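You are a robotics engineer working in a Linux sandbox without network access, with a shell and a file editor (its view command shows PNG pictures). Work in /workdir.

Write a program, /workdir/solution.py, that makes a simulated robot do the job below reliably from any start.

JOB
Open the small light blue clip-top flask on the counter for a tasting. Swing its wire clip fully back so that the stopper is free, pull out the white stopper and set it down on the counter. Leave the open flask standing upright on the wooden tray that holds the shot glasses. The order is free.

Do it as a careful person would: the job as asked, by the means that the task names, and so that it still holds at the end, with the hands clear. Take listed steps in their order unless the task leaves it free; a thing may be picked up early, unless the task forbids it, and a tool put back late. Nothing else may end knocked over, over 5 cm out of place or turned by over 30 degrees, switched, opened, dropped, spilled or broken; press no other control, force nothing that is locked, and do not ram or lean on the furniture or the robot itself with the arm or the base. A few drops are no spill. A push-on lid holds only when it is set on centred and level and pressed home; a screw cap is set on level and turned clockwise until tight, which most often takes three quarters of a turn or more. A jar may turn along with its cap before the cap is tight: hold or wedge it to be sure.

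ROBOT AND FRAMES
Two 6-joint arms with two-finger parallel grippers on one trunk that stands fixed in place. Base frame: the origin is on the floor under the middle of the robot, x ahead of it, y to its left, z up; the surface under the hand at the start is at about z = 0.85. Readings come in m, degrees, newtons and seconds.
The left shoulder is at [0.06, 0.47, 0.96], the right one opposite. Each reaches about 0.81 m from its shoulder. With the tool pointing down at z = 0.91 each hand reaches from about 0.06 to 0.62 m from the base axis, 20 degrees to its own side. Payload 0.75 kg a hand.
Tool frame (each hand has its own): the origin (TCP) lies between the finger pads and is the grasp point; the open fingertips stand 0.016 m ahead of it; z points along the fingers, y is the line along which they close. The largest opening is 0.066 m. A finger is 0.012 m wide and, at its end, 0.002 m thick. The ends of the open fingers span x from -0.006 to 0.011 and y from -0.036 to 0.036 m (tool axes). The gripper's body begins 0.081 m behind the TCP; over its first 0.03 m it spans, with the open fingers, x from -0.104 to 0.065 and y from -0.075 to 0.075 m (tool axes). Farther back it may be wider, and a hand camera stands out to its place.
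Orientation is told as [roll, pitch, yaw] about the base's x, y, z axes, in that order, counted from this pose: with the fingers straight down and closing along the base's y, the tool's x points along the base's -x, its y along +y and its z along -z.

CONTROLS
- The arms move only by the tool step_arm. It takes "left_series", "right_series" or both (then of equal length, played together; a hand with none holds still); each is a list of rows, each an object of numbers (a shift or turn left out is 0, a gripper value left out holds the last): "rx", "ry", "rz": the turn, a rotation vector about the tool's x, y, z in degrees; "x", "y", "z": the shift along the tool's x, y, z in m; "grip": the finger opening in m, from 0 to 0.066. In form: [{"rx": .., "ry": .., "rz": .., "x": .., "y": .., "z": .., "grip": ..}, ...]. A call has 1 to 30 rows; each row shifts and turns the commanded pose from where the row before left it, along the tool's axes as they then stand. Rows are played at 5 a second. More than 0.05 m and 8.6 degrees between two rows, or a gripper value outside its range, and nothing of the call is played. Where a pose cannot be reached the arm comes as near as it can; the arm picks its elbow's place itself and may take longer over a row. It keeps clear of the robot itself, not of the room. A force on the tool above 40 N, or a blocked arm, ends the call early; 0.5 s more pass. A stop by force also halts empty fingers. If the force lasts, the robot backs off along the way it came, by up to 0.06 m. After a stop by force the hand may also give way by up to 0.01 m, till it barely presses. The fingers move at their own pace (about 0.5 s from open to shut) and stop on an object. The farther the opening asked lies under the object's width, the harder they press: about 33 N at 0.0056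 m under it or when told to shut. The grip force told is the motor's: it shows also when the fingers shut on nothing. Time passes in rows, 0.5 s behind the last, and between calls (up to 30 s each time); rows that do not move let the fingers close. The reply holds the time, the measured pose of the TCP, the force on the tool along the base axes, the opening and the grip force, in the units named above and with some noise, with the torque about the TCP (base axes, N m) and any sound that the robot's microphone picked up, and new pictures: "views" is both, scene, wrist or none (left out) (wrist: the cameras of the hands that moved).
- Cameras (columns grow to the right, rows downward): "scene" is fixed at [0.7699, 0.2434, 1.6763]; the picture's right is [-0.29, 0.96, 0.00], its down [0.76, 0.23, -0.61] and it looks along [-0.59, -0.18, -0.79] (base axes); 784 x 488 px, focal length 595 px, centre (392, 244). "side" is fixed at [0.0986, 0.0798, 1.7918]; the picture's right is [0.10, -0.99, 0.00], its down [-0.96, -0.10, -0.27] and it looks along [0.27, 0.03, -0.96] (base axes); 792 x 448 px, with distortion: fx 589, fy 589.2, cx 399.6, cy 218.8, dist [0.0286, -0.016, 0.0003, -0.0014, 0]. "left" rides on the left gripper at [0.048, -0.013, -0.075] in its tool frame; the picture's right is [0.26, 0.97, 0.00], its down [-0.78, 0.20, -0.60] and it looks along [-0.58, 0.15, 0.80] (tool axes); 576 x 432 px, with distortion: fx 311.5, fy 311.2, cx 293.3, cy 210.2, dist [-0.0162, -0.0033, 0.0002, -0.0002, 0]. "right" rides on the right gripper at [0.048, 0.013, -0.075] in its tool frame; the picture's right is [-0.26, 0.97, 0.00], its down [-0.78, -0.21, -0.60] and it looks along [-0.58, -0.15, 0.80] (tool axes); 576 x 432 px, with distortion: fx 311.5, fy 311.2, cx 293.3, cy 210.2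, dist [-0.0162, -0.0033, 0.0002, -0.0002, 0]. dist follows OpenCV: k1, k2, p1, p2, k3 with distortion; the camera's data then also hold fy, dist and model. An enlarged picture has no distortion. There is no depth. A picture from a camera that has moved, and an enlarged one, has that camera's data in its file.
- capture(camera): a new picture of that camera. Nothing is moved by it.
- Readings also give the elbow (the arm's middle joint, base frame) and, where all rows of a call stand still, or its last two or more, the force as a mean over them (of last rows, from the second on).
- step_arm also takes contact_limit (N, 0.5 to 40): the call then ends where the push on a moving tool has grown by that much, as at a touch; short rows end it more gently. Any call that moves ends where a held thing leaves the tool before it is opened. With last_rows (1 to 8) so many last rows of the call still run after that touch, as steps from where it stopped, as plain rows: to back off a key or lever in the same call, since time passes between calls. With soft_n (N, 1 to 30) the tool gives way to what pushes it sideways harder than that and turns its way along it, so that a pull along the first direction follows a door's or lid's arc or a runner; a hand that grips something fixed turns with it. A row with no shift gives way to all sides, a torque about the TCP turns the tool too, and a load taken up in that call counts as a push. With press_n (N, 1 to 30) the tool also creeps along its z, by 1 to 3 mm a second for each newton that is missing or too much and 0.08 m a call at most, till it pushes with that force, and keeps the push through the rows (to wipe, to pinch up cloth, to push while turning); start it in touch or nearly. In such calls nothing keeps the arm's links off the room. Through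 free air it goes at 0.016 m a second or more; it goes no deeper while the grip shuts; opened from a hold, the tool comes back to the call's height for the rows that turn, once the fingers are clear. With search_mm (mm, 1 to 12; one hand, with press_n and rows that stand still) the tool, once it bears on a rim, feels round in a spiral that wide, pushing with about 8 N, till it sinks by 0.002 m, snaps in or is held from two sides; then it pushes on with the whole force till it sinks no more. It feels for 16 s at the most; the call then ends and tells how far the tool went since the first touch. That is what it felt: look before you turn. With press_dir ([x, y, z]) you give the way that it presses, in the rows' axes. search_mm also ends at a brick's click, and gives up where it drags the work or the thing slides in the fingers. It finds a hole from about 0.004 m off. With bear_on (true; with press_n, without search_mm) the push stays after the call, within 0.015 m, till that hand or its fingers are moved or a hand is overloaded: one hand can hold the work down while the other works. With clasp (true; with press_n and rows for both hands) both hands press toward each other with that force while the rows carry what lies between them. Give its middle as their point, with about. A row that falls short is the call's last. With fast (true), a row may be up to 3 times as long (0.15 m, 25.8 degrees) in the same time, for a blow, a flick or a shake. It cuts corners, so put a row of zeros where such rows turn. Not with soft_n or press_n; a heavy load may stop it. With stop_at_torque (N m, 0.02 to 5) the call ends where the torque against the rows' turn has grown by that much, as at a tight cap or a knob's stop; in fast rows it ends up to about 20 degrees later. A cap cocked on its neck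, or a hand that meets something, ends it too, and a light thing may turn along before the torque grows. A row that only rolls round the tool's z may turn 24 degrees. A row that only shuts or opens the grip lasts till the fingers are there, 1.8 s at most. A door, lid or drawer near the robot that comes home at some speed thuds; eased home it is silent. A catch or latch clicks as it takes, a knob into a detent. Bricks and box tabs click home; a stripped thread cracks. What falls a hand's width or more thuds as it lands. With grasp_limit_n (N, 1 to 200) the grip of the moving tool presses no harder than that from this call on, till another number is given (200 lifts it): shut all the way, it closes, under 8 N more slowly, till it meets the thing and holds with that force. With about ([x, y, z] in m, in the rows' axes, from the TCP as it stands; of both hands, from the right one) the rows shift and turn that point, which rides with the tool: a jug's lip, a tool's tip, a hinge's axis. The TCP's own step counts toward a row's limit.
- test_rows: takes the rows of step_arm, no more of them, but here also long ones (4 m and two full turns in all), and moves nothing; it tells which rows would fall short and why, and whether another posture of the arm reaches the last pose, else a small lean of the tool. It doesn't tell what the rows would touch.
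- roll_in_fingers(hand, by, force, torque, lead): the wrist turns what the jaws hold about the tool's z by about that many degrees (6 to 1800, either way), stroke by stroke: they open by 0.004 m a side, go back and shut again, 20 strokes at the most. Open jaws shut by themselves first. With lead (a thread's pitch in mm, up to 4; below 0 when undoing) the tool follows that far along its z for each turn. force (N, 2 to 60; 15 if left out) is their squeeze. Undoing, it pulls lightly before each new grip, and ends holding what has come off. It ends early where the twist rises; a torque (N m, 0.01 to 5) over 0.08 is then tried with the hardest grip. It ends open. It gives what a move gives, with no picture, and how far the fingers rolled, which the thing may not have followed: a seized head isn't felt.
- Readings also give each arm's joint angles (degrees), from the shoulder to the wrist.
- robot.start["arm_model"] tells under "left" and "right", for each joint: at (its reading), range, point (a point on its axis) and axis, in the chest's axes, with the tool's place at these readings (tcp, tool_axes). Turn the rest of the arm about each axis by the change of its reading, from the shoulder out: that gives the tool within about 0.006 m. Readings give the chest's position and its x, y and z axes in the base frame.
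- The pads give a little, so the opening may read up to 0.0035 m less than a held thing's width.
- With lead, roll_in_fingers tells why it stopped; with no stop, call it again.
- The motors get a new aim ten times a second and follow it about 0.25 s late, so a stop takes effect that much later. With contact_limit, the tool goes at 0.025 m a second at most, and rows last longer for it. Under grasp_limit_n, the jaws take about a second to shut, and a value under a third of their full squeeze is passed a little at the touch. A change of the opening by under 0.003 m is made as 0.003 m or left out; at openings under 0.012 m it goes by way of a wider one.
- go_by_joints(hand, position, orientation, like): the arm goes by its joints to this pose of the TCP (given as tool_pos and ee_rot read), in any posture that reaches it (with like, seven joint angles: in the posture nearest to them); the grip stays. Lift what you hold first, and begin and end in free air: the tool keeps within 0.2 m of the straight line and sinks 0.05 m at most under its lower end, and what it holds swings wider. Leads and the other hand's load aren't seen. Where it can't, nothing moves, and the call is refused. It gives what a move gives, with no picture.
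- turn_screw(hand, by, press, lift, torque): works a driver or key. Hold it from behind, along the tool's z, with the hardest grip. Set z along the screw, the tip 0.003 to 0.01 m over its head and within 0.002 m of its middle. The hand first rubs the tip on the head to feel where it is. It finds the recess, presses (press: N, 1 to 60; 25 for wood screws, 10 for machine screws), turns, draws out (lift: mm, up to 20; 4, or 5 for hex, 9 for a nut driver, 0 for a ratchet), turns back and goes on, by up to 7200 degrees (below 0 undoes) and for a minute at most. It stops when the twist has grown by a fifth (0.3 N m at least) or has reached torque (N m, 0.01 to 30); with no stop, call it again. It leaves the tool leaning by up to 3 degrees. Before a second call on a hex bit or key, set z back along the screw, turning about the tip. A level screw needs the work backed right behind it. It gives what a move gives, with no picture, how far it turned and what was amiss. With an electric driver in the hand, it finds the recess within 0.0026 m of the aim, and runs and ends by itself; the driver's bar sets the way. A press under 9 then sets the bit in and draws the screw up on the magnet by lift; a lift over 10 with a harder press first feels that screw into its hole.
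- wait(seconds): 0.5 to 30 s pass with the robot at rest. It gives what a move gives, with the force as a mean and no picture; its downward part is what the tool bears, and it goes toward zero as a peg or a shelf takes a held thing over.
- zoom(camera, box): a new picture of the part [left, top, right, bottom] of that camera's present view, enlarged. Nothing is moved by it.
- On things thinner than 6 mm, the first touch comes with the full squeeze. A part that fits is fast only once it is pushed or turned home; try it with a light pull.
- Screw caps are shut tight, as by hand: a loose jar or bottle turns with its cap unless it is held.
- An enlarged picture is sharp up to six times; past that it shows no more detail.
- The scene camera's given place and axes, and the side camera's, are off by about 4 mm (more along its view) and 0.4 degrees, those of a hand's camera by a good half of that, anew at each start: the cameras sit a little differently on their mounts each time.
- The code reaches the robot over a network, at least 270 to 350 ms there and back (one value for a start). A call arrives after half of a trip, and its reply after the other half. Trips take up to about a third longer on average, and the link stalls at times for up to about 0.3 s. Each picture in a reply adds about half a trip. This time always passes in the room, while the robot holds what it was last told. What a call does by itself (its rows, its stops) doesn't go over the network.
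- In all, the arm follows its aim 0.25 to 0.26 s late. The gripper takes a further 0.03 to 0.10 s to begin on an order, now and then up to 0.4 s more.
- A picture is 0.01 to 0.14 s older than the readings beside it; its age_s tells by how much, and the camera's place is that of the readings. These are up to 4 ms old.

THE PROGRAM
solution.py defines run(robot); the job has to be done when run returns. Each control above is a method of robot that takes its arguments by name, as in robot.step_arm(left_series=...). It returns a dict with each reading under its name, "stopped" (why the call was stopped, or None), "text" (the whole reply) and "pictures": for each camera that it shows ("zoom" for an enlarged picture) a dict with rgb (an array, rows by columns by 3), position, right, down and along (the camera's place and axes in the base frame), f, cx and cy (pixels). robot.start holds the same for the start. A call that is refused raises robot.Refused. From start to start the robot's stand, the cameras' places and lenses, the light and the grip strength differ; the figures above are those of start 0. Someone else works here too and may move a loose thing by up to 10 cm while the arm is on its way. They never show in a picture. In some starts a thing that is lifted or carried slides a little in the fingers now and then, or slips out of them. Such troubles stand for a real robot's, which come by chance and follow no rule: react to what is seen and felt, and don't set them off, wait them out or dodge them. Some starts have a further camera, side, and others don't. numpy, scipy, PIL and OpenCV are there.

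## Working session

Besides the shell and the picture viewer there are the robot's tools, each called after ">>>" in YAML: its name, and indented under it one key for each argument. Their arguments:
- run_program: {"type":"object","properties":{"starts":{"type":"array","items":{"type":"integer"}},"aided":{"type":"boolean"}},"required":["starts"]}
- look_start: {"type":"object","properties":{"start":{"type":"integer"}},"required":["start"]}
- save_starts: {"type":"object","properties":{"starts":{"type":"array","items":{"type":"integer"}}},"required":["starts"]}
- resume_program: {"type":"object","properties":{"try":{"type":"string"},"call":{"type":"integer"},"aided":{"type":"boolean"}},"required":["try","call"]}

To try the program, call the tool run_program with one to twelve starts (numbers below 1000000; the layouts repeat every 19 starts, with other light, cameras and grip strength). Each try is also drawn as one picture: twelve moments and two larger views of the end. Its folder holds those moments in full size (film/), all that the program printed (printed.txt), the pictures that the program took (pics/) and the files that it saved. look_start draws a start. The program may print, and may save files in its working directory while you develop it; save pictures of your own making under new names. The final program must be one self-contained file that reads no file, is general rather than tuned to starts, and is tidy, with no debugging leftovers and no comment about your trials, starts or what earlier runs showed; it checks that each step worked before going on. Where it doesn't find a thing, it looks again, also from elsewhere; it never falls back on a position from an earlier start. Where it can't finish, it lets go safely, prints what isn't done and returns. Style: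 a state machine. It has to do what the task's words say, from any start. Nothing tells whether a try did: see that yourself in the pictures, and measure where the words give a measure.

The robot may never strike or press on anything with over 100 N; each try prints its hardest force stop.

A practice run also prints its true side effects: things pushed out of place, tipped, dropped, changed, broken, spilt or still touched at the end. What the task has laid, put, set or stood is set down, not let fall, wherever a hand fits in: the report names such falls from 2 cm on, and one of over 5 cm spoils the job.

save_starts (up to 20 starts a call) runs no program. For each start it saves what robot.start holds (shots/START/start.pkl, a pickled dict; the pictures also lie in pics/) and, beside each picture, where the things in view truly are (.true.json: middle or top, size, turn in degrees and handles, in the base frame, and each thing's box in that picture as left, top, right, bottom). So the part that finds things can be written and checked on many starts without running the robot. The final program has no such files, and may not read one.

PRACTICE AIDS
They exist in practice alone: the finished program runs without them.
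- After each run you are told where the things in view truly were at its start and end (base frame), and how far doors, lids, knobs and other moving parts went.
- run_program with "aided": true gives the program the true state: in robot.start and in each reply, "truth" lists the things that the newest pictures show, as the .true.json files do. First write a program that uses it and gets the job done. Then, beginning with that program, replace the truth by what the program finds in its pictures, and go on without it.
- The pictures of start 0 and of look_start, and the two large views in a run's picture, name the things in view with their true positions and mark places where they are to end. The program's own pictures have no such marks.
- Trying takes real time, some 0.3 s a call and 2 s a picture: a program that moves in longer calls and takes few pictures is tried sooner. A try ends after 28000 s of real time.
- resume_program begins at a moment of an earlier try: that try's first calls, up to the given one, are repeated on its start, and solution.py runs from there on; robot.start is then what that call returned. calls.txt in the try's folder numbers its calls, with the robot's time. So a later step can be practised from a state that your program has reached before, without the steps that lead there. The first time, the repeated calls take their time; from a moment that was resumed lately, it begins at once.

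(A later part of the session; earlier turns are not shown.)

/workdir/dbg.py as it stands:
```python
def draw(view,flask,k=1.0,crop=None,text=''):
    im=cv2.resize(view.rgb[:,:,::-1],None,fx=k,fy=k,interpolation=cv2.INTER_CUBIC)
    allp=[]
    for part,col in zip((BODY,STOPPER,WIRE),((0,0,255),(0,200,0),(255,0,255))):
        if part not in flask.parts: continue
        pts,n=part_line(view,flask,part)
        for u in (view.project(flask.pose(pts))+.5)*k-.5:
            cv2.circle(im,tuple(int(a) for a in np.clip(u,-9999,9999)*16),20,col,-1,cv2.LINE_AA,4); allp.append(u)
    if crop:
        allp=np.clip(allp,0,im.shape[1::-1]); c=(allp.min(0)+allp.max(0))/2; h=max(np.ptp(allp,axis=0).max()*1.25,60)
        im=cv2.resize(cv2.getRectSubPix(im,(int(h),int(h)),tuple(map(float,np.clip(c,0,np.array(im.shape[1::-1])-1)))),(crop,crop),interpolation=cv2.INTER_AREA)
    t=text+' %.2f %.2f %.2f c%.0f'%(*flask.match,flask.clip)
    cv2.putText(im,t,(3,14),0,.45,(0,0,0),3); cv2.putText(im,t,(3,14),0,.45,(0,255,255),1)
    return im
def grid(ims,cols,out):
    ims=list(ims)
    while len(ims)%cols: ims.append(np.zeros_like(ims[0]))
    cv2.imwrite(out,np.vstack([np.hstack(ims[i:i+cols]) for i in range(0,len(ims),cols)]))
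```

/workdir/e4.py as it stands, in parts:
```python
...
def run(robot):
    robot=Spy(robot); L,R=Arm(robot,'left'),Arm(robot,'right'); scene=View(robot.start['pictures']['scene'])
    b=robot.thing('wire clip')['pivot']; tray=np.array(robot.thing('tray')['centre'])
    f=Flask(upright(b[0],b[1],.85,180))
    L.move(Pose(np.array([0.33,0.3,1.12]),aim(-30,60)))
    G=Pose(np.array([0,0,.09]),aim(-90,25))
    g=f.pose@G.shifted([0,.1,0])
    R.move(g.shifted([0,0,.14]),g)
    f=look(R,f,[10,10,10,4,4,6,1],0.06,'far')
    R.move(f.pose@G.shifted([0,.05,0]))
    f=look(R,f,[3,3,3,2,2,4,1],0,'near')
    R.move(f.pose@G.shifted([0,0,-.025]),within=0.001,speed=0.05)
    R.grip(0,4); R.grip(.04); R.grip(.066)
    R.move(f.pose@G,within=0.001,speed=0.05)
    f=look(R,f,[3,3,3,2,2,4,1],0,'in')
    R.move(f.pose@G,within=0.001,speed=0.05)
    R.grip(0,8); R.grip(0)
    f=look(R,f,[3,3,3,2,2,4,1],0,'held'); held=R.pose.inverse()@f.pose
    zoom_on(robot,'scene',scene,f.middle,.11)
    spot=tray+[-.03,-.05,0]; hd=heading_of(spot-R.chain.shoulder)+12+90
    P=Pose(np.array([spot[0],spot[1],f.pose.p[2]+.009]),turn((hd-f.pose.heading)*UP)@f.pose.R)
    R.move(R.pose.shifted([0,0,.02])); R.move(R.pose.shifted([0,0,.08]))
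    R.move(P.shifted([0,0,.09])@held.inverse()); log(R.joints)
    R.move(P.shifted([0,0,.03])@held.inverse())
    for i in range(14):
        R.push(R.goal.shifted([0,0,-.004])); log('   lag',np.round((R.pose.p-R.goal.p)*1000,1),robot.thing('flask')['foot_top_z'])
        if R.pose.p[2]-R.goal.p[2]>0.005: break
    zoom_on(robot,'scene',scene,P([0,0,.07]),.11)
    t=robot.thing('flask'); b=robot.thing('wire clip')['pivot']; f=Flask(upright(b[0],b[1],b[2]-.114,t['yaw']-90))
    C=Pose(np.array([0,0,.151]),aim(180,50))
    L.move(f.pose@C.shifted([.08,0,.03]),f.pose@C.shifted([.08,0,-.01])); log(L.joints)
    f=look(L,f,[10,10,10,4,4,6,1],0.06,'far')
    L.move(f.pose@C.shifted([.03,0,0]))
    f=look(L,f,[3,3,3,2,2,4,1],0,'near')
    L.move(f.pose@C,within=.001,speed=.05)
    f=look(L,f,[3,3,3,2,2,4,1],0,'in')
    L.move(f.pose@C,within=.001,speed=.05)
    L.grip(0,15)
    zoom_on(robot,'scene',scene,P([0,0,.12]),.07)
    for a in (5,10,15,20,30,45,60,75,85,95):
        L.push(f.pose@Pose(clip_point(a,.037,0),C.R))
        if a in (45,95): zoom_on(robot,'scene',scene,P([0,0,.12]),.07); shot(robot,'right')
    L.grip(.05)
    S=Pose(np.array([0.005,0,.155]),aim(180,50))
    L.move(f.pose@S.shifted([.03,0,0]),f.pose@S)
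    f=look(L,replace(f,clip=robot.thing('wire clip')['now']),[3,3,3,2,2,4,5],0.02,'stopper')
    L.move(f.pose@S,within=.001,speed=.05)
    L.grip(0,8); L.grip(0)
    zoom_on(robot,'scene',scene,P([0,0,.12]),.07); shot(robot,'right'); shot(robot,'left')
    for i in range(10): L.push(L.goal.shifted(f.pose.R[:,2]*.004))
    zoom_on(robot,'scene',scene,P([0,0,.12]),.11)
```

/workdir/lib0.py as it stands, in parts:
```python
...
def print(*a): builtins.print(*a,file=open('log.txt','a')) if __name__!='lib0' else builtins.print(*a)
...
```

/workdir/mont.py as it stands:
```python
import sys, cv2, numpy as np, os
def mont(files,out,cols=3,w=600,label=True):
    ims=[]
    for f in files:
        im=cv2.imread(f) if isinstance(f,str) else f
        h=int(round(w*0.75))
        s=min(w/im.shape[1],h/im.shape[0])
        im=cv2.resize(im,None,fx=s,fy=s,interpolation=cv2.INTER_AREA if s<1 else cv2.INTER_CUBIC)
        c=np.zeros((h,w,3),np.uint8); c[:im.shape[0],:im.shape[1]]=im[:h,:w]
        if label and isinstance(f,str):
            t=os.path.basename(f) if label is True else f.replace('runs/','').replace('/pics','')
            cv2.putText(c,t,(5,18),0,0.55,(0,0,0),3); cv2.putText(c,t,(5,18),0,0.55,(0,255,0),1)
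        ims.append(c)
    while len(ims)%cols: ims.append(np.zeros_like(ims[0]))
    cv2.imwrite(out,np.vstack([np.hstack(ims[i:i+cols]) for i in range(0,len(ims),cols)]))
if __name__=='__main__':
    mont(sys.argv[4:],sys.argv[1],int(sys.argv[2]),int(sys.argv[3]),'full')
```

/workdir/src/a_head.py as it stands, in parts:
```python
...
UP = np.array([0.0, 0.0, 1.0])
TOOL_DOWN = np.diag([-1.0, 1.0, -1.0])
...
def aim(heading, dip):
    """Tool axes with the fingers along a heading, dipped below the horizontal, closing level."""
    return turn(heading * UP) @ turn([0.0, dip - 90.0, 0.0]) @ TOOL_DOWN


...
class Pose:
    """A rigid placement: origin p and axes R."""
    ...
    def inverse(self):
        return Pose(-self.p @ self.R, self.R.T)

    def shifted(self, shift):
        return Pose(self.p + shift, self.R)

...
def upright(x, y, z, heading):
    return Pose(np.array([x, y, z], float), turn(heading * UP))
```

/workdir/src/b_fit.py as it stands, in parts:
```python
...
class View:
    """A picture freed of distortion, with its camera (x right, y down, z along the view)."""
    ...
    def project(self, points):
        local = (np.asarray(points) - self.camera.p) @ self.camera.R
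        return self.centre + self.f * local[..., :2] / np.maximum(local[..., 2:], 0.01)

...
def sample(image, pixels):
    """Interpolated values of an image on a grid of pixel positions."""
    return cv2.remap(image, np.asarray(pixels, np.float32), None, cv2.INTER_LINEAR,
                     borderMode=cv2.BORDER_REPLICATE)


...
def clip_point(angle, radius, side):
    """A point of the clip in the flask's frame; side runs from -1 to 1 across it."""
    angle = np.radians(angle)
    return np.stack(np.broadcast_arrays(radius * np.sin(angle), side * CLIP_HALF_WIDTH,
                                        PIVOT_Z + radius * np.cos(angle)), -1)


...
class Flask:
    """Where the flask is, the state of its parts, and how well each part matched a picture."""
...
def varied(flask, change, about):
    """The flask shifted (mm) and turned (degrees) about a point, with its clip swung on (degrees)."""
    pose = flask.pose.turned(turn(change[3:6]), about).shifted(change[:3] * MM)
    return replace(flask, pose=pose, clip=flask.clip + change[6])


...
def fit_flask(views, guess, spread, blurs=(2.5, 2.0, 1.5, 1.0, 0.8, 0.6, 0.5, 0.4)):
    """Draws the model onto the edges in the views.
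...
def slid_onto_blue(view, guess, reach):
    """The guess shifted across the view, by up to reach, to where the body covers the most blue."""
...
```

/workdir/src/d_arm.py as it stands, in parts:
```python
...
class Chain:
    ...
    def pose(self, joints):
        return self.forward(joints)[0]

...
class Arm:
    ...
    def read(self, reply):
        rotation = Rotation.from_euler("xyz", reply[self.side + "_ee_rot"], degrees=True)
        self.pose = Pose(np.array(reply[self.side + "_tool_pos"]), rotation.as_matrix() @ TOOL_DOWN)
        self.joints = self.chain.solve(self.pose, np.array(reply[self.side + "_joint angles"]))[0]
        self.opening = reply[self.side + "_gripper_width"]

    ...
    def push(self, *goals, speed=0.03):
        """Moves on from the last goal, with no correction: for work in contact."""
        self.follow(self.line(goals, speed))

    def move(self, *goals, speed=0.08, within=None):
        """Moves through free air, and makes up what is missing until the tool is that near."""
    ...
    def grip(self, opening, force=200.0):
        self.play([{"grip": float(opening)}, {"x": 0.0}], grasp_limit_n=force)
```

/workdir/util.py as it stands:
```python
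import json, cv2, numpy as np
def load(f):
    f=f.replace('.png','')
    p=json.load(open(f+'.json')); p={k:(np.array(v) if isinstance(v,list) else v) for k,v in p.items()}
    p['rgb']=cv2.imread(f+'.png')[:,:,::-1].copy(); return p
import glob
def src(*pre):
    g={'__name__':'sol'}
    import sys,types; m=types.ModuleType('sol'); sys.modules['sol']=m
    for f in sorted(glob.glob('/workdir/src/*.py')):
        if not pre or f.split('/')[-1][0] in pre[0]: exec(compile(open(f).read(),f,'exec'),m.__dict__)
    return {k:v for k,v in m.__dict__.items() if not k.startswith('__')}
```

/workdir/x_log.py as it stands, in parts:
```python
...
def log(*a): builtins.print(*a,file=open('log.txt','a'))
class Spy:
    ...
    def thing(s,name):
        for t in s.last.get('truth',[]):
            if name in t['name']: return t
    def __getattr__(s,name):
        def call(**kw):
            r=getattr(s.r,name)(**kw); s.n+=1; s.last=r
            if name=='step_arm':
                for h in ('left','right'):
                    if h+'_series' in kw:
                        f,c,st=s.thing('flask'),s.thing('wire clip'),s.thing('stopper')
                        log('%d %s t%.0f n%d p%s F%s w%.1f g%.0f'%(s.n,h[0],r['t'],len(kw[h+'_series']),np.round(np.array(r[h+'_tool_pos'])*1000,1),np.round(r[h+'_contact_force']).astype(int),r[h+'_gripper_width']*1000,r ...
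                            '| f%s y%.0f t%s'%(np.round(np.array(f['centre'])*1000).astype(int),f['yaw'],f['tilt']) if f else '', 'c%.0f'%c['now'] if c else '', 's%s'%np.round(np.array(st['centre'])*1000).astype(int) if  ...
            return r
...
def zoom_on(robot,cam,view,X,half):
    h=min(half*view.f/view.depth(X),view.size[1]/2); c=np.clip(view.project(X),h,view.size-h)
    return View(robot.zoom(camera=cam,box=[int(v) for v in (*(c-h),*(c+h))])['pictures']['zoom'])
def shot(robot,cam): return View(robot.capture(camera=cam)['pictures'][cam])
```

```bash
cd /workdir; d=$(ls -d runs/* | tail -1); cat $d/log.txt | tr -s ' '; ls $d/pics/*.png | xargs -n1 basename | tr '\n' ' '
```

```text
1 l t4 n15 p[ 329. 300.8 1125.2] F[ 9 -8 10] w65.9 g0 | f[386 -60 920] y-90 t0 c0 s[390 -60 991] 
2 r t11 n30 p[ 391.1 -159.5 941.8] F[ 3 -1 5] w65.9 g0 | f[386 -60 920] y-90 t0 c0 s[390 -60 991] 
3 r t12 n1 p[ 391.2 -159.4 941.5] F[2 0 6] w65.9 g0 | f[386 -60 920] y-90 t0 c0 s[390 -60 991] 
 look far dtop [-31.8 3.7 -9.9] drot [-0.4 -4.5 3.1] [0.79 0.38 0.4 ] clip -1 top in tool [-82.6 32.9 75.3]
6 r t15 n5 p[ 365.6 -106.3 930.1] F[-9 -8 4] w65.9 g0 | f[386 -60 920] y-90 t0 c0 s[390 -60 991] 
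 look near dtop [3.4 2. 4.4] drot [-1.7 -0.6 4.2] [0.79 0.46 0.27] clip -0 top in tool [-75.7 -3.6 21.2]
9 r t18 n7 p[368.1 -56.5 909.3] F[-11 -8 3] w65.9 g0 | f[386 -60 920] y-90 t0 c0 s[390 -60 991] 
10 r t23 n2 p[368.8 -55.9 907.5] F[-5 -3 3] w33.1 g4 | f[383 -60 920] y-90 t1 c0 s[386 -60 992] 
11 r t24 n2 p[368.8 -55.9 907.5] F[-4 -4 2] w40.3 g0 | f[384 -60 920] y-90 t0 c0 s[387 -60 991] 
12 r t26 n2 p[368.8 -55.9 907.5] F[-5 -4 2] w65.9 g0 | f[384 -60 920] y-90 t0 c0 s[388 -60 991] 
13 r t27 n4 p[365.9 -55.2 934.9] F[-2 -1 -8] w65.9 g0 | f[384 -60 920] y-90 t0 c0 s[388 -60 991] 
 look in dtop [ 4.7 -0.1 1.1] drot [ 0.1 -0.1 2.6] [0.83 0.41 0.34] clip 1 top in tool [-49.1 -5.2 -24.5]
16 r t30 n2 p[371.7 -56.5 935.4] F[-14 -8 3] w65.9 g0 | f[384 -60 920] y-90 t0 c0 s[388 -60 991] 
17 r t31 n2 p[371.2 -54.9 936.3] F[-12 -7 2] w65.9 g0 | f[384 -60 920] y-90 t0 c0 s[388 -60 991] 
18 r t35 n2 p[370.7 -54.9 935.6] F[-11 -9 1] w31.7 g5 | f[384 -60 920] y-90 t0 c0 s[388 -60 991] 
19 r t36 n2 p[370.7 -54.9 935.6] F[-12 -9 2] w31.0 g31 | f[384 -60 920] y-90 t0 c0 s[388 -60 991] 
 look held dtop [ 0.7 -1.9 -1.3] drot [ 0.1 -0.2 -4.7] [0.81 0.41 0.38] clip -0 top in tool [-47.1 -0.8 -25. ]
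23 r t39 n3 p[369.9 -54.8 951.1] F[ 3 2 -11] w30.6 g30 | f[383 -60 936] y-90 t1 c0 s[ 386 -60 1007] 
24 r t41 n6 p[ 369.8 -55.4 1029.7] F[ 0 1 -12] w30.6 g30 | f[ 380 -59 1017] y-90 t1 c0 s[ 383 -60 1088] 
25 r t45 n15 p[ 393.8 158.2 1033. ] F[-16 -22 -5] w30.6 g30 | f[ 402 153 1017] y-110 t1 c-0 s[ 407 151 1088] 
[ 57.5401 40.9769 0. 53.2017 34.7146 29.202 -45.5365]
26 r t47 n5 p[393.9 158. 976.6] F[3 2 3] w30.6 g30 | f[405 151 959] y-111 t1 c-0 s[ 409 150 1031] 
27 r t48 n2 p[392.1 159.4 970. ] F[3 2 4] w30.6 g30 | f[404 152 953] y-111 t1 c-0 s[ 408 151 1024] 
 lag [-0.7 0.5 -0.6] [0.883, 1.023]
28 r t49 n2 p[391.9 159.5 965.8] F[3 2 3] w30.6 g30 | f[404 153 948] y-112 t1 c-0 s[ 408 151 1020] 
 lag [-0.9 0.6 -0.8] [0.878, 1.019]
29 r t51 n2 p[392.1 159.7 962. ] F[2 3 4] w30.6 g30 | f[404 153 944] y-112 t1 c-0 s[ 408 152 1016] 
 lag [-0.7 0.8 -0.6] [0.874, 1.015]
30 r t52 n2 p[392.3 160. 958.7] F[2 3 4] w30.6 g30 | f[404 153 941] y-112 t1 c-0 s[ 409 152 1013] 
 lag [-0.5 1.1 0.1] [0.871, 1.012]
31 r t53 n2 p[391.9 159.4 953.6] F[1 1 4] w30.6 g30 | f[404 152 936] y-112 t1 c-0 s[ 409 151 1007] 
 lag [-0.9 0.5 -1. ] [0.866, 1.006]
32 r t54 n2 p[392. 159.7 950.8] F[2 2 3] w30.6 g30 | f[404 152 933] y-112 t1 c-0 s[ 409 151 1004] 
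 lag [-0.8 0.8 0.2] [0.863, 1.003]
33 r t56 n2 p[392. 160. 946.9] F[3 2 4] w30.6 g30 | f[404 152 929] y-112 t1 c-0 s[ 409 151 1001] 
 lag [-0.8 1.1 0.3] [0.859, 0.999]
34 r t57 n2 p[392.2 160.4 947. ] F[2 2 6] w30.6 g29 | f[405 153 929] y-112 t1 c-0 s[ 409 151 1001] 
 lag [-0.6 1.5 4.4] [0.859, 0.999]
35 r t58 n2 p[392. 160.6 947.1] F[3 4 6] w30.6 g30 | f[405 153 929] y-112 t1 c-0 s[ 409 152 1001] 
 lag [-0.8 1.7 8.5] [0.859, 0.999]
37 l t62 n14 p[335.5 180.8 995.3] F[ 1 -1 8] w65.9 g0 | f[405 153 929] y-112 t1 c-0 s[ 409 152 1001] 
[ 57.1348 -8.88 0. 121.748 -36.25 39.0249 57.6035]
 look far dtop [-7.2 -7.3 3.2] drot [0.2 0.1 2.3] [0.56 0.64 0.52] clip 0 top in tool [-65. -8.3 39.1]
40 l t65 n5 p[ 370.1 158.3 1005.1] F[-17 18 -9] w65.5 g0 | f[421 144 929] y-114 t1 c-0 s[ 426 143 1001] 
 look near dtop [14.7 -7.2 0.8] drot [ 0.9 2.7 -10. ] [0.49 0.66 0.48] clip -0 top in tool [-41.3 -3.4 29.5]
43 l t69 n7 p[ 412.8 140.2 1007.1] F[-28 26 -9] w65.5 g0 | f[456 123 929] y-118 t2 c-0 s[ 461 121 1001] 
44 l t71 n2 p[ 415.9 138. 1012.6] F[-17 16 -16] w65.5 g0 | f[455 123 929] y-116 t3 c0 s[ 454 123 1001] 
45 l t72 n2 p[ 419.9 133.4 1023.7] F[-1 0 -8] w65.9 g0 | f[449 127 929] y-114 t5 c0 s[ 446 129 1001] 
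46 l t74 n3 p[ 420. 134.6 1022.6] F[ 0 -1 6] w65.9 g0 | f[427 140 929] y-112 t6 c0 s[ 424 143 1001] 
 look in dtop [3.6 3.1 0.2] drot [-0.8 -0. 2.1] [0.33 0.57 0.39] clip -0 top in tool [11.5 5.5 9.8]
49 l t76 n3 p[ 422.2 141.3 1012.8] F[ 0 -1 4] w65.9 g0 | f[418 146 929] y-111 t7 c0 s[ 413 149 1001] 
50 l t78 n2 p[ 419.8 140.8 1013.6] F[ 1 2 -10] w65.9 g0 | f[417 146 929] y-110 t7 c0 s[ 413 149 1001] 
51 l t81 n2 p[ 419.7 140.7 1013.8] F[ 1 0 -2] w23.8 g13 | f[417 146 929] y-110 t7 c-0 s[ 413 148 1001] 
53 l t83 n2 p[ 419.3 140.9 1013.9] F[ 14 -14 2] w23.8 g13 | f[417 146 929] y-110 t7 c0 s[ 412 149 1001] 
54 l t84 n2 p[ 416.4 142.8 1014. ] F[ 14 -15 3] w23.8 g12 | f[415 147 929] y-110 t7 c0 s[ 410 150 1001] 
55 l t85 n2 p[ 414.4 143.9 1014.1] F[ 16 -14 3] w23.8 g13 | f[413 148 929] y-109 t8 c0 s[ 408 152 1001] 
56 l t86 n2 p[ 411.7 145.7 1013.9] F[ 16 -15 2] w23.8 g13 | f[411 149 929] y-109 t8 c0 s[ 405 153 1001] 
57 l t88 n3 p[ 407. 148.5 1013.8] F[ 16 -15 3] w23.8 g13 | f[407 151 929] y-109 t9 c0 s[ 401 156 1001] 
58 l t89 n3 p[ 400.3 151. 1013.3] F[ 17 -14 6] w23.8 g12 | f[404 152 929] y-108 t12 c0 s[ 395 158 1000] 
61 l t92 n3 p[ 395.5 153.2 1012.7] F[ 16 -14 10] w23.8 g12 | f[402 154 929] y-107 t14 c0 s[390 161 999] 
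62 l t93 n3 p[ 393.1 154.2 1010.6] F[ 16 -14 14] w23.8 g13 | f[401 154 929] y-107 t14 c0 s[389 161 999] 
63 l t95 n3 p[ 392.4 154.2 1000.3] F[ 8 -6 18] w24.8 g16 | f[400 154 929] y-107 t15 c0 s[387 162 999] 
64 l t96 n3 p[392.8 154. 996.9] F[ 9 -4 21] w24.8 g17 | f[400 154 929] y-107 t15 c0 s[387 162 999] 
67 l t98 n2 p[396.6 159.7 992.4] F[11 1 17] w49.0 g0 | f[402 153 929] y-106 t13 c0 s[ 391 159 1000] 
68 l t101 n6 p[ 416.5 141.2 1017.9] F[-13 14 -6] w49.7 g0 | f[407 150 929] y-108 t8 c0 s[ 401 154 1001] 
 look stopper dtop [-10.9 6.6 -11.7] drot [-3.4 -3.2 2.6] [0.5 0.43 0.31] clip -9 top in tool [20.7 2.2 11.7]
71 l t103 n3 p[ 405.7 150.3 1009. ] F[ 12 -12 2] w50.0 g0 | f[406 150 929] y-108 t8 c0 s[ 401 154 1001] 
72 l t105 n2 p[ 403.7 149.5 1005.4] F[ 1 -1 6] w50.0 g0 | f[406 150 929] y-108 t8 c0 s[ 400 154 1001] 
73 l t106 n2 p[ 404.3 150.2 1004.5] F[-9 13 -4] w50.0 g0 | f[406 150 929] y-108 t8 c0 s[ 400 154 1001] 
74 l t107 n2 p[ 405.3 150.1 1009. ] F[ 0 0 -9] w50.0 g0 | f[406 150 929] y-108 t8 c0 s[ 400 154 1001] 
75 l t110 n2 p[ 404.9 148.4 1010. ] F[-1 -1 -3] w24.8 g5 | f[406 150 929] y-108 t8 c0 s[ 400 155 1001] 
76 l t111 n2 p[ 404.7 148.5 1009.9] F[ 0 1 -6] w24.1 g33 | f[406 150 929] y-108 t9 c-0 s[ 400 155 1001] 
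80 l t114 n2 p[ 404.7 148.5 1010. ] F[ 3 -6 -4] w24.1 g32 | f[406 151 929] y-108 t9 c0 s[ 400 155 1001] 
81 l t115 n2 p[ 403.5 149.3 1009.8] F[ 0 -2 -9] w24.1 g33 | f[405 151 929] y-107 t9 c-0 s[ 399 156 1001] 
82 l t117 n2 p[ 402.4 149.8 1009.9] F[ -1 1 -11] w24.1 g32 | f[404 152 929] y-107 t9 c0 s[ 398 157 1001] 
83 l t118 n2 p[ 401.7 150.7 1010.1] F[ -2 2 -14] w24.1 g32 | f[402 153 930] y-107 t8 c-0 s[ 397 157 1001] 
84 l t119 n2 p[ 401.1 151.3 1010.3] F[ -3 1 -17] w24.1 g33 | f[401 153 930] y-107 t8 c-0 s[ 396 158 1001] 
85 l t120 n2 p[ 401.1 151.4 1012.6] F[ -3 1 -25] w24.1 g32 | f[401 154 932] y-107 t8 c-0 s[ 396 158 1003] 
86 l t122 n2 p[ 401.4 151.7 1014.1] F[ -1 0 -24] w24.1 g32 | f[401 154 933] y-107 t8 c-0 s[ 396 158 1005] 
87 l t123 n2 p[ 401.1 151.6 1015.7] F[ 0 -1 -26] w24.1 g32 | f[401 154 935] y-107 t8 c-0 s[ 396 158 1006] 
88 l t124 n2 p[ 401.3 151.6 1017.7] F[ 0 -2 -27] w24.1 g32 | f[401 154 937] y-107 t8 c-0 s[ 396 158 1008] 
89 l t125 n2 p[ 401.3 151.6 1019.8] F[ 1 -1 -29] w23.8 g32 | f[401 154 939] y-107 t8 c-0 s[ 396 158 1010] 
000_left.png 000_right.png 000_scene.png 000_side.png 005_right.png 006_zoom.png 008_right.png 009_zoom.png 017_right.png 018_zoom.png 025_right.png 026_zoom.png 027_zoom.png 044_zoom.png 047_left.png 048_zoom.png 051_left.png 052_zoom.png 058_left.png 059_zoom.png 064_zoom.png 073_zoom.png 074_right.png 080_zoom.png 081_right.png 085_left.png 086_zoom.png 095_zoom.png 096_right.png 097_left.png 110_zoom.png 
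```

```bash
cd /workdir; d=runs/007_start3; python3 mont.py tmp/m.png 4 450 $d/pics/025_right.png $d/pics/027_zoom.png $d/pics/047_left.png $d/pics/051_left.png $d/pics/058_left.png $d/pics/064_zoom.png $d/pics/074_right.png $d/film/06*
```

```text
(no output)
```

View /workdir/tmp/m.png

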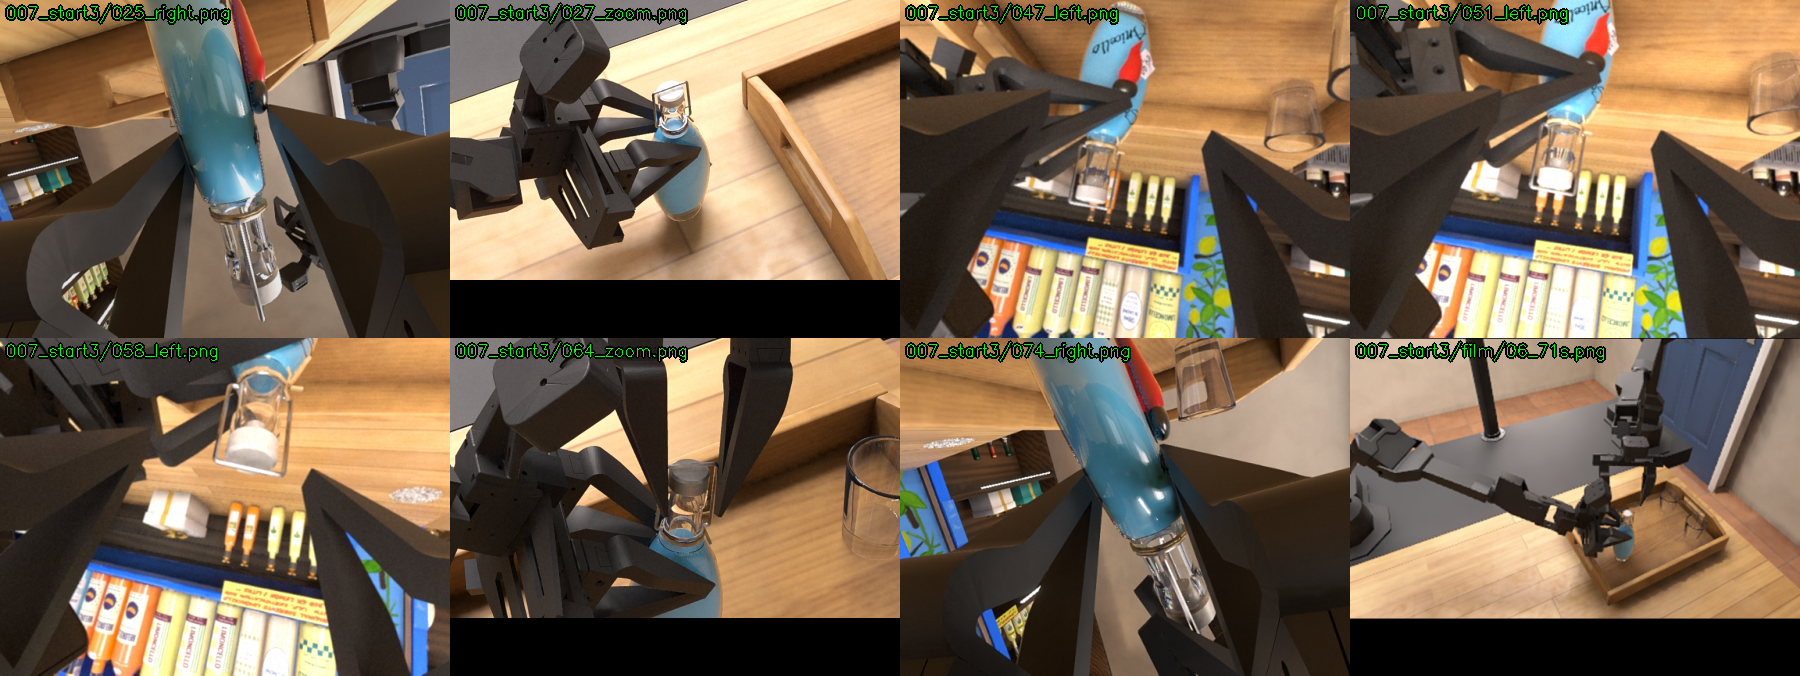

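```bash
cd /workdir; cat > t7.py <<'EOF'
from util import *
globals().update(src('ab')); exec(open('dbg.py').read())
np.set_printoptions(suppress=True,linewidth=200,precision=4)
import pickle
st=pickle.load(open('shots/3/start.pkl','rb'))
mount={h:Pose(np.array(st[h+'_tool_pos']),Rotation.from_euler('xyz',st[h+'_ee_rot'],degrees=True).as_matrix()@TOOL_DOWN).inverse()@View(st['pictures'][h]).camera for h in('left','right')}
print(mount)
d='runs/007_start3/pics/'; rng=np.random.default_rng(0)
def best(fs,g,sp=np.array([10,10,10,4,4,6,1.])):
    vs=[View(load(d+f)) for f in fs]
    return vs[0],max([fit_flask(vs,slid_onto_blue(vs[0],varied(g,rng.normal(size=7)*sp*.5,g.middle),.04),sp) for i in range(12)],key=lambda f:sum(f.match))
v,f=best(['025_right','026_zoom'],Flask(upright(.37,-.056,.845,180)))
hand=f.pose.inverse()@v.camera@mount['right'].inverse(); print(hand)
outs=[]
for fs,g,y in ((['047_left','048_zoom'],Flask(upright(.402,.145,.862,158)),.02),(['027_zoom'],Flask(upright(.388,-.06,.85,180)),-.0155)):
    v,f=best(fs,g); T=f.pose@hand
    K=4; xx,zz=np.mgrid[-120*K:70*K,-150*K:30*K]/K/1000
    im=sample(v.rgb,v.project(T(np.stack([xx,0*xx+y,zz],-1))))
    for x in range(-120,70,10): im[(x+120)*K,::4]=(0,255,0); cv2.putText(im,str(x),(0,(x+120)*K),0,.4,(0,255,0),1)
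    for z in range(-150,30,10): im[::4,(z+150)*K]=(0,255,0); cv2.putText(im,str(z),((z+150)*K-12,750),0,.35,(0,255,0),1)
    outs.append((255*(im/255.)**.6).astype(np.uint8))
cv2.imwrite('tmp/m.png',np.hstack(outs)[:,:,::-1])
EOF
python3 t7.py
```

```text
{'left': Pose(p=array([ 0.047 , -0.0129, -0.0754]), R=array([[ 0.2562, -0.776 , -0.5764],
       [ 0.9666,  0.2061,  0.1522],
       [ 0.0007, -0.5961,  0.8029]])), 'right': Pose(p=array([ 0.0472,  0.013 , -0.0746]), R=array([[-0.2554, -0.776 , -0.5767],
       [ 0.9668, -0.2043, -0.1532],
       [ 0.001 , -0.5967,  0.8024]]))}
Pose(p=array([ 0.0012, -0.0036,  0.0919]), R=array([[-0.0379,  0.9958,  0.083 ],
       [ 0.4084,  0.0912, -0.9082],
       [-0.912 , -0.0005, -0.4102]]))
```

View /workdir/tmp/m.png

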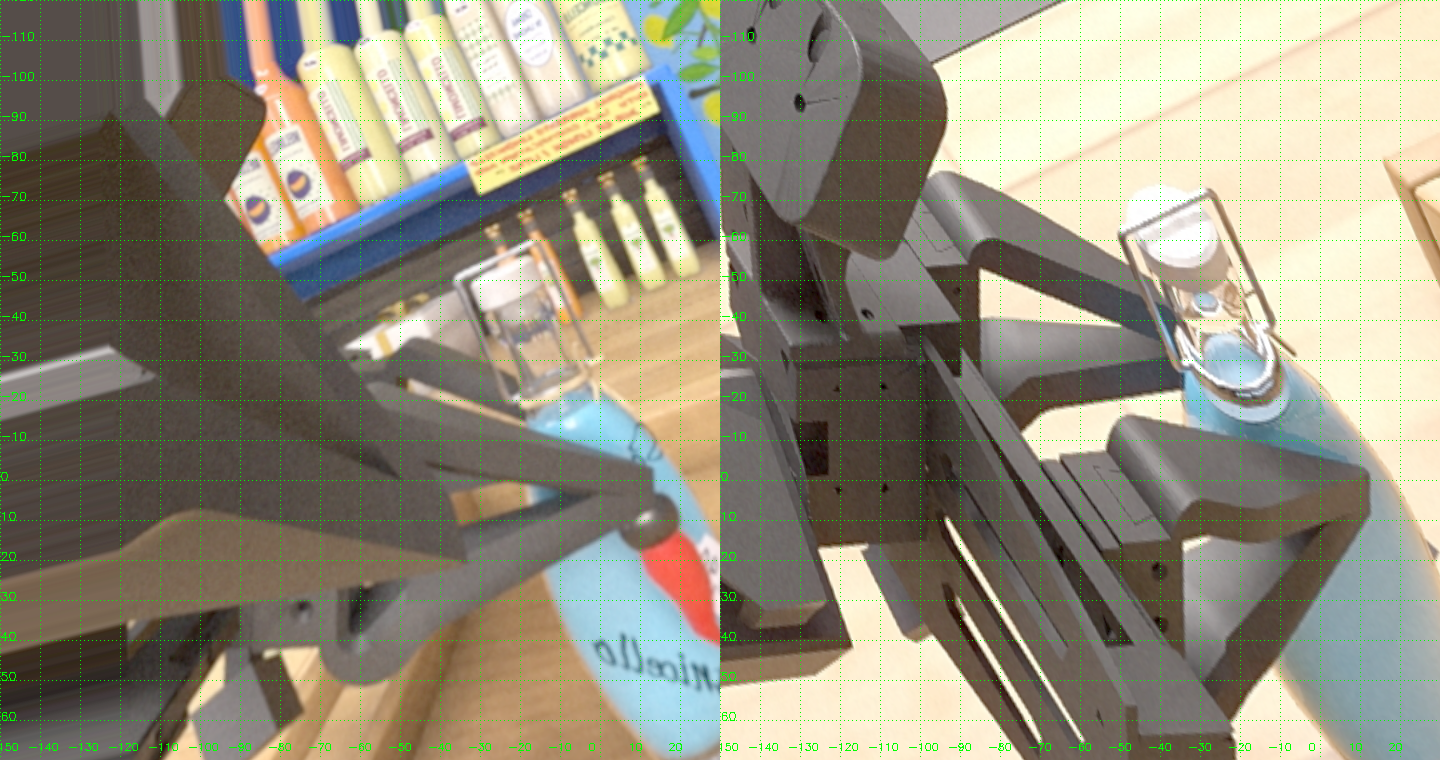

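```bash
cd /workdir; python3 - <<'EOF'
s=open('x_log.py').read()
s=s.replace("r['stopped'] or '',","('| R%s F%s w%.1f'%(np.round(np.array(r['right_tool_pos'])*1000).astype(int),np.round(r['right_contact_force']).astype(int),r['right_gripper_width']*1000) if h=='left' else ''), r['stopped'] or '',")
open('x_log.py','w').write(s)
s=open('e4.py').read()
s=s.replace("G=Pose(np.array([0,0,.09]),aim(-90,25))","G=Pose(np.array([0,0.005,.097]),aim(-90,20))")
s=s.replace("G.shifted([0,.1,0])","G.shifted([0,.095,-.01])")
s=s.replace("    R.move(f.pose@G.shifted([0,0,-.025]),within=0.001,speed=0.05)\n    R.grip(0,4); R.grip(.04); R.grip(.066)\n","")
s=s.replace("R.move(P.shifted([0,0,.03])","R.move(P.shifted([0,0,.012])").replace(">0.005: break",">0.003: break")
s=s.replace("C=Pose(np.array([0,0,.151]),aim(180,50))","C=Pose(np.array([0.007,0,.157]),aim(180,35)); L.grip(.044)")
s=s.replace("C.shifted([.08,0,.03]),f.pose@C.shifted([.08,0,-.01])","C.shifted([.07,0,.03]),f.pose@C.shifted([.07,0,0])")
s=s.replace("clip_point(a,.037,0),C.R)","clip_point(a,.035,0)-clip_point(0,.035,0)+C.p,C.R)").replace("(5,10,15,20,30,45,60,75,85,95)","(7,15,22,30,45,60,75,85,95)")
s=s.replace("S=Pose(np.array([0.005,0,.155]),aim(180,50))","S=Pose(np.array([0.005,0,.158]),aim(180,35))").replace("L.grip(.05)","L.grip(.044)")
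s=s.replace("range(10): L.push(L.goal.shifted(f.pose.R[:,2]*.004))","range(6): L.push(L.goal.shifted(f.pose.R[:,2]*.005))")
open('e4.py','w').write(s)
EOF
cat src/a_head.py src/b_fit.py src/d_arm.py dbg.py x_log.py e4.py > solution.py
```

```text
(no output)
```

>>> run_program:
  starts: [3]
  aided: true

```text
start 3: the program crashed; ended at 80 s after 55 calls; force stops 0; side effects: flask blue is still touched; picture: runs/008_start3/film.png
truly, at the start (base frame, m): wire clip middle [0.39, -0.06, 0.988], turned to 0.0 degrees (shut 0.0, open 85.0); blue clip top flask middle [0.386, -0.06, 0.92], turned -90.0 degrees; wooden tray middle [0.43, 0.2, 0.881], turned -90.0 degrees; bottle stopper middle [0.39, -0.06, 0.991], turned -90.0 degrees; shot glass middle [0.39, 0.31, 0.889], turned -90.0 degrees; shot glass middle [0.49, 0.31, 0.889], turned -90.0 degrees; certificate card middle [0.53, -0.36, 0.85], its own corners [[0.499, -0.293, 0.85], [0.485, -0.419, 0.85], [0.561, -0.427, 0.85], [0.574, -0.301, 0.85]], 100% lying open
truly, at the end (base frame, m): wire clip middle [0.402, 0.154, 0.997], turned to 0.0 degrees (shut 0.0, open 85.0); blue clip top flask middle [0.405, 0.151, 0.929], turned -112.0 degrees; wooden tray middle [0.43, 0.2, 0.881], turned -90.0 degrees; bottle stopper middle [0.402, 0.154, 1.001], turned -112.0 degrees; shot glass middle [0.39, 0.31, 0.889], turned -90.0 degrees; shot glass middle [0.49, 0.31, 0.889], turned -90.0 degrees
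truly, parts that move: wire clip turns from 0 (shut) to 85 (open) degrees: 0 at the start, 0 to 0.2 on the way, 0 at the end
Traceback (most recent call last):
  File "solution.py", line 580, in run
    L.push(f.pose@Pose(clip_point(a,.035,0)-clip_point(0,.035,0)+C.p,C.R))
    ~~~~~~^^^^^^^^^^^^^^^^^^^^^^^^^^^^^^^^^^^^^^^^^^^^^^^^^^^^^^^^^^^^^^^^
  File "solution.py", line 468, in push
    self.follow(self.line(goals, speed))
    ~~~~~~~~~~~^^^^^^^^^^^^^^^^^^^^^^^^^
  File "solution.py", line 451, in follow
    self.play(rows[first:first + 30])
    ~~~~~~~~~^^^^^^^^^^^^^^^^^^^^^^^^
  File "solution.py", line 433, in play
    raise Trouble(f"the {self.side} arm was stopped: {reply['stopped']}")
<run_path>.Trouble: the left arm was stopped: stopped in row 3 (left hand): the held thing left the tool; the commanded pose is now the measured one
```

```bash
cd /workdir; d=$(ls -d runs/* | tail -1); tail -n +8 $d/log.txt | tr -s ' '; ls $d/pics/*.png | xargs -n1 basename | tr '\n' ' '
```

```text
10 r t19 n2 p[366.9 -63.4 941.4] F[-8 -4 4] w65.9 g0 | f[386 -60 920] y-90 t0 c0 s[390 -60 991] 
 look in dtop [5.5 2.1 2.1] drot [ 0.5 -0.3 4.5] [0.84 0.41 0.35] clip -0 top in tool [-48.3 -5. -10.4]
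13 r t22 n3 p[371.4 -60.2 942.3] F[-14 -8 2] w65.9 g0 | f[386 -60 920] y-90 t0 c0 s[390 -60 991] 
14 r t24 n2 p[372.4 -60.3 943.1] F[-14 -6 3] w65.9 g0 | f[386 -60 920] y-90 t0 c0 s[390 -60 991] 
15 r t28 n2 p[374.1 -60.6 943.9] F[-8 -5 3] w25.9 g5 | f[385 -60 920] y-90 t1 c0 s[388 -60 992] 
16 r t29 n2 p[374.1 -60.6 943.9] F[-2 -2 2] w25.6 g32 | f[385 -60 920] y-90 t1 c0 s[388 -60 992] 
 look held dtop [-0.9 1.3 1.9] drot [-0.4 -1.1 -3.6] [0.76 0.45 0.32] clip -1 top in tool [-48.3 2.4 -10.3]
20 r t32 n3 p[374.2 -61.6 959.2] F[ 0 1 -12] w25.6 g32 | f[385 -61 936] y-90 t0 c0 s[ 388 -61 1008] 
21 r t35 n7 p[ 374.3 -62. 1038.2] F[ -1 2 -10] w25.6 g31 | f[ 383 -60 1018] y-89 t1 c0 s[ 386 -61 1089] 
22 r t39 n15 p[ 390.8 152.8 1044.1] F[-13 -20 -2] w25.6 g32 | f[ 400 153 1020] y-110 t1 c-0 s[ 405 151 1092] 
[ 57.4793 37.6192 0. 59.7753 45.2521 23.2042 -55.403 ]
23 r t41 n6 p[391.9 153.7 965. ] F[2 3 4] w25.6 g32 | f[405 151 938] y-111 t1 c-0 s[ 409 151 1010] 
24 r t42 n2 p[393.1 152.5 961.1] F[2 2 3] w25.6 g31 | f[406 150 934] y-111 t1 c-0 s[ 410 149 1006] 
 lag [ 1. -0.5 0.2] [0.864, 1.005]
25 r t43 n2 p[393.1 152.4 956.3] F[2 2 4] w25.6 g31 | f[406 150 929] y-112 t1 c-0 s[ 411 149 1001] 
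 lag [ 1. -0.6 -0.6] [0.859, 1.0]
26 r t45 n2 p[393.4 152.8 956.2] F[1 0 6] w25.6 g32 | f[407 150 929] y-112 t1 c-0 s[ 411 149 1001] 
 lag [ 1.3 -0.2 3.3] [0.859, 0.999]
28 l t46 n2 p[ 329.1 300.8 1124.8] F[ 7 -7 9] w43.9 g0 | f[407 150 929] y-112 t1 c-0 s[ 411 149 1001] | R[394 153 956] F[2 0 5] w25.6 
29 l t50 n13 p[ 340.1 178.2 1011.1] F[ 1 -2 8] w43.9 g0 | f[407 150 929] y-112 t1 c-0 s[ 411 149 1001] | R[394 153 956] F[3 3 3] w25.6 
[ 60.8931 -11.3739 0. 128.975 -66.7362 34.0301 87.3728]
 look far dtop [-11.1 -5.2 0.2] drot [ 2.2 3.8 -6.2] [0.61 0.66 0.47] clip 1 top in tool [-33.6 -9.5 59.9]
32 l t53 n4 p[ 368.3 161.5 1017.6] F[-10 10 -2] w43.9 g0 | f[407 150 929] y-112 t1 c-0 s[ 411 149 1001] | R[393 153 956] F[4 3 3] w25.6 
 look near dtop [1.4 1.6 3.5] drot [-0.6 -0.4 1.5] [0.43 0.66 0.45] clip 1 top in tool [-15.4 1.4 34.8]
35 l t56 n5 p[ 395.2 147.7 1020.8] F[-10 10 -2] w43.9 g0 | f[407 150 929] y-112 t1 c-0 s[ 411 149 1001] | R[393 153 956] F[4 4 4] w25.6 
36 l t57 n2 p[ 396.7 146.9 1020.7] F[ 0 -3 6] w43.9 g0 | f[407 150 929] y-112 t1 c-0 s[ 411 149 1001] | R[393 153 956] F[3 3 4] w25.6 
37 l t59 n2 p[ 395.1 148.3 1021. ] F[ 10 -11 -1] w43.9 g0 | f[407 150 929] y-112 t1 c-0 s[ 411 149 1001] | R[393 153 956] F[2 2 4] w25.6 
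38 l t60 n2 p[ 395.9 148.7 1018.8] F[-1 -2 6] w43.9 g0 | f[407 150 929] y-112 t1 c-0 s[ 411 149 1001] | R[393 153 956] F[3 2 5] w25.6 
 look in dtop [ 2.2 0.4 -0.3] drot [-0.2 -0.4 2.4] [0.48 0.61 0.47] clip 1 top in tool [ 4.2 0.9 13.7]
41 l t62 n2 p[ 397.9 147.8 1018.8] F[-8 13 -4] w43.9 g0 | f[407 150 929] y-112 t1 c-0 s[ 411 149 1001] | R[393 153 956] F[3 2 5] w25.6 
42 l t64 n2 p[ 397.6 149.3 1021.9] F[ 2 -2 -8] w43.9 g0 | f[407 150 929] y-112 t1 c-0 s[ 411 149 1001] | R[393 153 956] F[2 2 4] w25.6 
43 l t65 n2 p[ 398.2 147.5 1020.4] F[-3 -1 6] w43.9 g0 | f[407 150 929] y-112 t1 c-0 s[ 411 149 1001] | R[393 153 956] F[2 3 4] w25.6 
44 l t66 n2 p[ 397.4 149.5 1018.5] F[-7 13 -4] w43.9 g0 | f[407 150 929] y-112 t1 c-0 s[ 411 149 1001] | R[393 153 956] F[2 2 4] w25.6 
45 l t68 n2 p[ 396.9 149. 1018.5] F[-7 7 0] w27.4 g16 | f[407 150 929] y-112 t1 c0 s[ 411 149 1001] | R[393 153 956] F[2 3 5] w25.6 
47 l t70 n2 p[ 394.7 150. 1018.6] F[ 14 -16 0] w27.4 g16 | f[406 151 929] y-111 t1 c0 s[ 409 150 1001] | R[392 154 956] F[1 1 6] w25.2 
48 l t71 n2 p[ 391. 152.2 1018.6] F[ 14 -15 -1] w27.4 g16 | f[404 152 929] y-111 t2 c0 s[ 405 152 1001] | R[390 155 957] F[0 2 6] w25.2 
49 l t72 n2 p[ 387.3 154.3 1018.7] F[ 14 -16 0] w27.4 g16 | f[402 153 929] y-111 t4 c0 s[ 402 154 1001] | R[388 156 957] F[-2 1 5] w25.2 
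50 l t74 n2 p[ 382.9 156.6 1018.4] F[ 14 -15 1] w27.4 g16 | f[400 154 929] y-111 t5 c0 s[ 398 156 1001] | R[385 157 957] F[-3 2 6] w25.2 
51 l t75 n3 p[ 377.6 159.4 1018.1] F[ 15 -16 3] w27.4 g16 | f[398 155 929] y-111 t7 c0 s[ 394 159 1001] | R[382 159 958] F[-4 2 6] w25.2 
54 l t78 n3 p[ 372.4 161.5 1016.7] F[ 14 -15 6] w27.4 g17 | f[397 156 929] y-110 t9 c0 s[ 390 160 1001] | R[380 160 958] F[-5 2 4] w25.2 
55 l t80 n3 p[364.1 162.1 994.2] F[-3 5 -3] w0.0 g14 | f[405 151 929] y-112 t6 c0 s[ 402 154 1001] | R[390 154 958] F[-2 -2 1] w25.2 stopped in row 3 (left hand): the held thing left the tool; the commanded pose is now the measured one
000_left.png 000_right.png 000_scene.png 000_side.png 005_right.png 006_zoom.png 008_right.png 009_zoom.png 013_right.png 014_zoom.png 021_right.png 022_zoom.png 023_zoom.png 034_zoom.png 038_left.png 039_zoom.png 041_left.png 042_zoom.png 048_left.png 049_zoom.png 057_zoom.png 064_zoom.png 065_right.png 
```

```bash
cd /workdir; d=runs/008_start3; python3 mont.py tmp/m.png 3 520 $d/pics/021_right.png $d/pics/065_right.png $d/pics/048_left.png $d/pics/057_zoom.png $d/pics/064_zoom.png $d/pics/034_zoom.png
```

```text
(no output)
```

View /workdir/tmp/m.png

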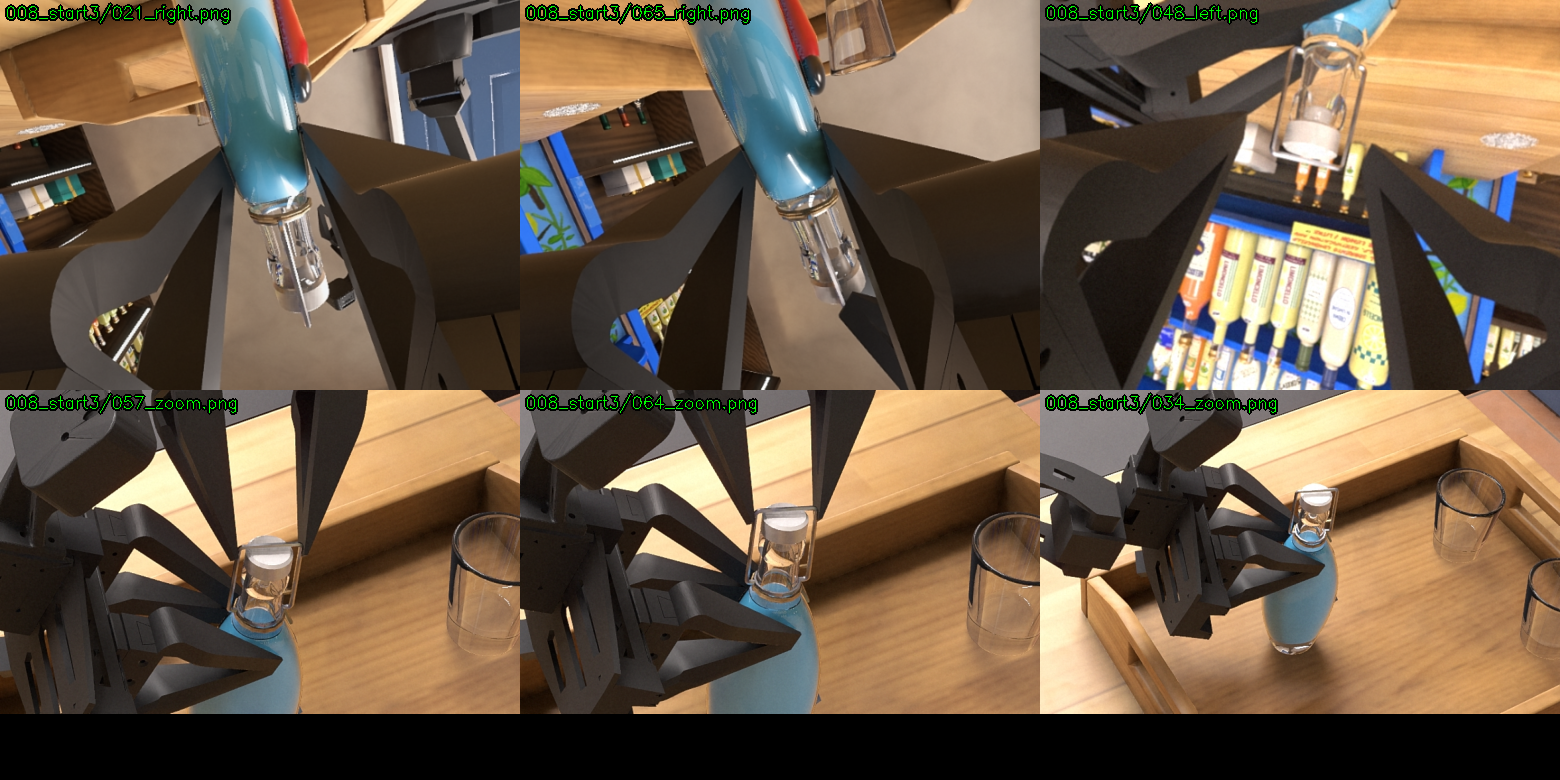

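```bash
cd /workdir; python3 - <<'EOF'
s=open('e4.py').read()
i=s.index("    L.grip(0,15)"); j=s.index("    L.grip(.044)\n    S=")
s=s[:i]+'''    L.grip(0,15); L.grip(0)
    def raw(dl,dr):
        rows={}
        for A,d in ((L,dl),(R,dr)):
            rows[A.side+'_series']=[dict(zip('xyz',(A.command.R.T@d/2).tolist()))]*2+[{'x':0}]*2; A.command=A.command.shifted(d)
        r=robot.step_arm(**rows); L.read(r); R.read(r); return r
    home=R.pose.p.copy(); raw(0*UP,-0.004*UP); c0=R.command
    for i in range(30):
        a=robot.thing('wire clip')['now']
        if a>84 or robot.thing('flask')['tilt']>18: break
        t=f.pose.R@[np.cos(np.radians(a+12)),0,-np.sin(np.radians(a+12))]
        r=raw(t*.005,(home-R.pose.p)*[1,1,0]*0.8); log('      ',np.round((R.command.p-c0.p)*1000),r['right_mean force'],r['right_torque'],r['left_mean force'])
        if r['stopped']: break
        if i%6==5: shot(robot,'right')
    shot(robot,'right'); zoom_on(robot,'scene',scene,P([0,0,.1]),.11)
    if a<80: return
    raw(0*UP,c0.p-R.command.p)
'''+s[j:]
s=s.replace("within=.001","within=.0015").replace("within=0.001","within=.0015").replace("C=Pose(np.array([0.007,0,.157])","C=Pose(np.array([0.005,0,.157])")
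open('e5.py','w').write(s)
EOF
cat src/a_head.py src/b_fit.py src/d_arm.py dbg.py x_log.py e5.py > solution.py
```

```text
(no output)
```

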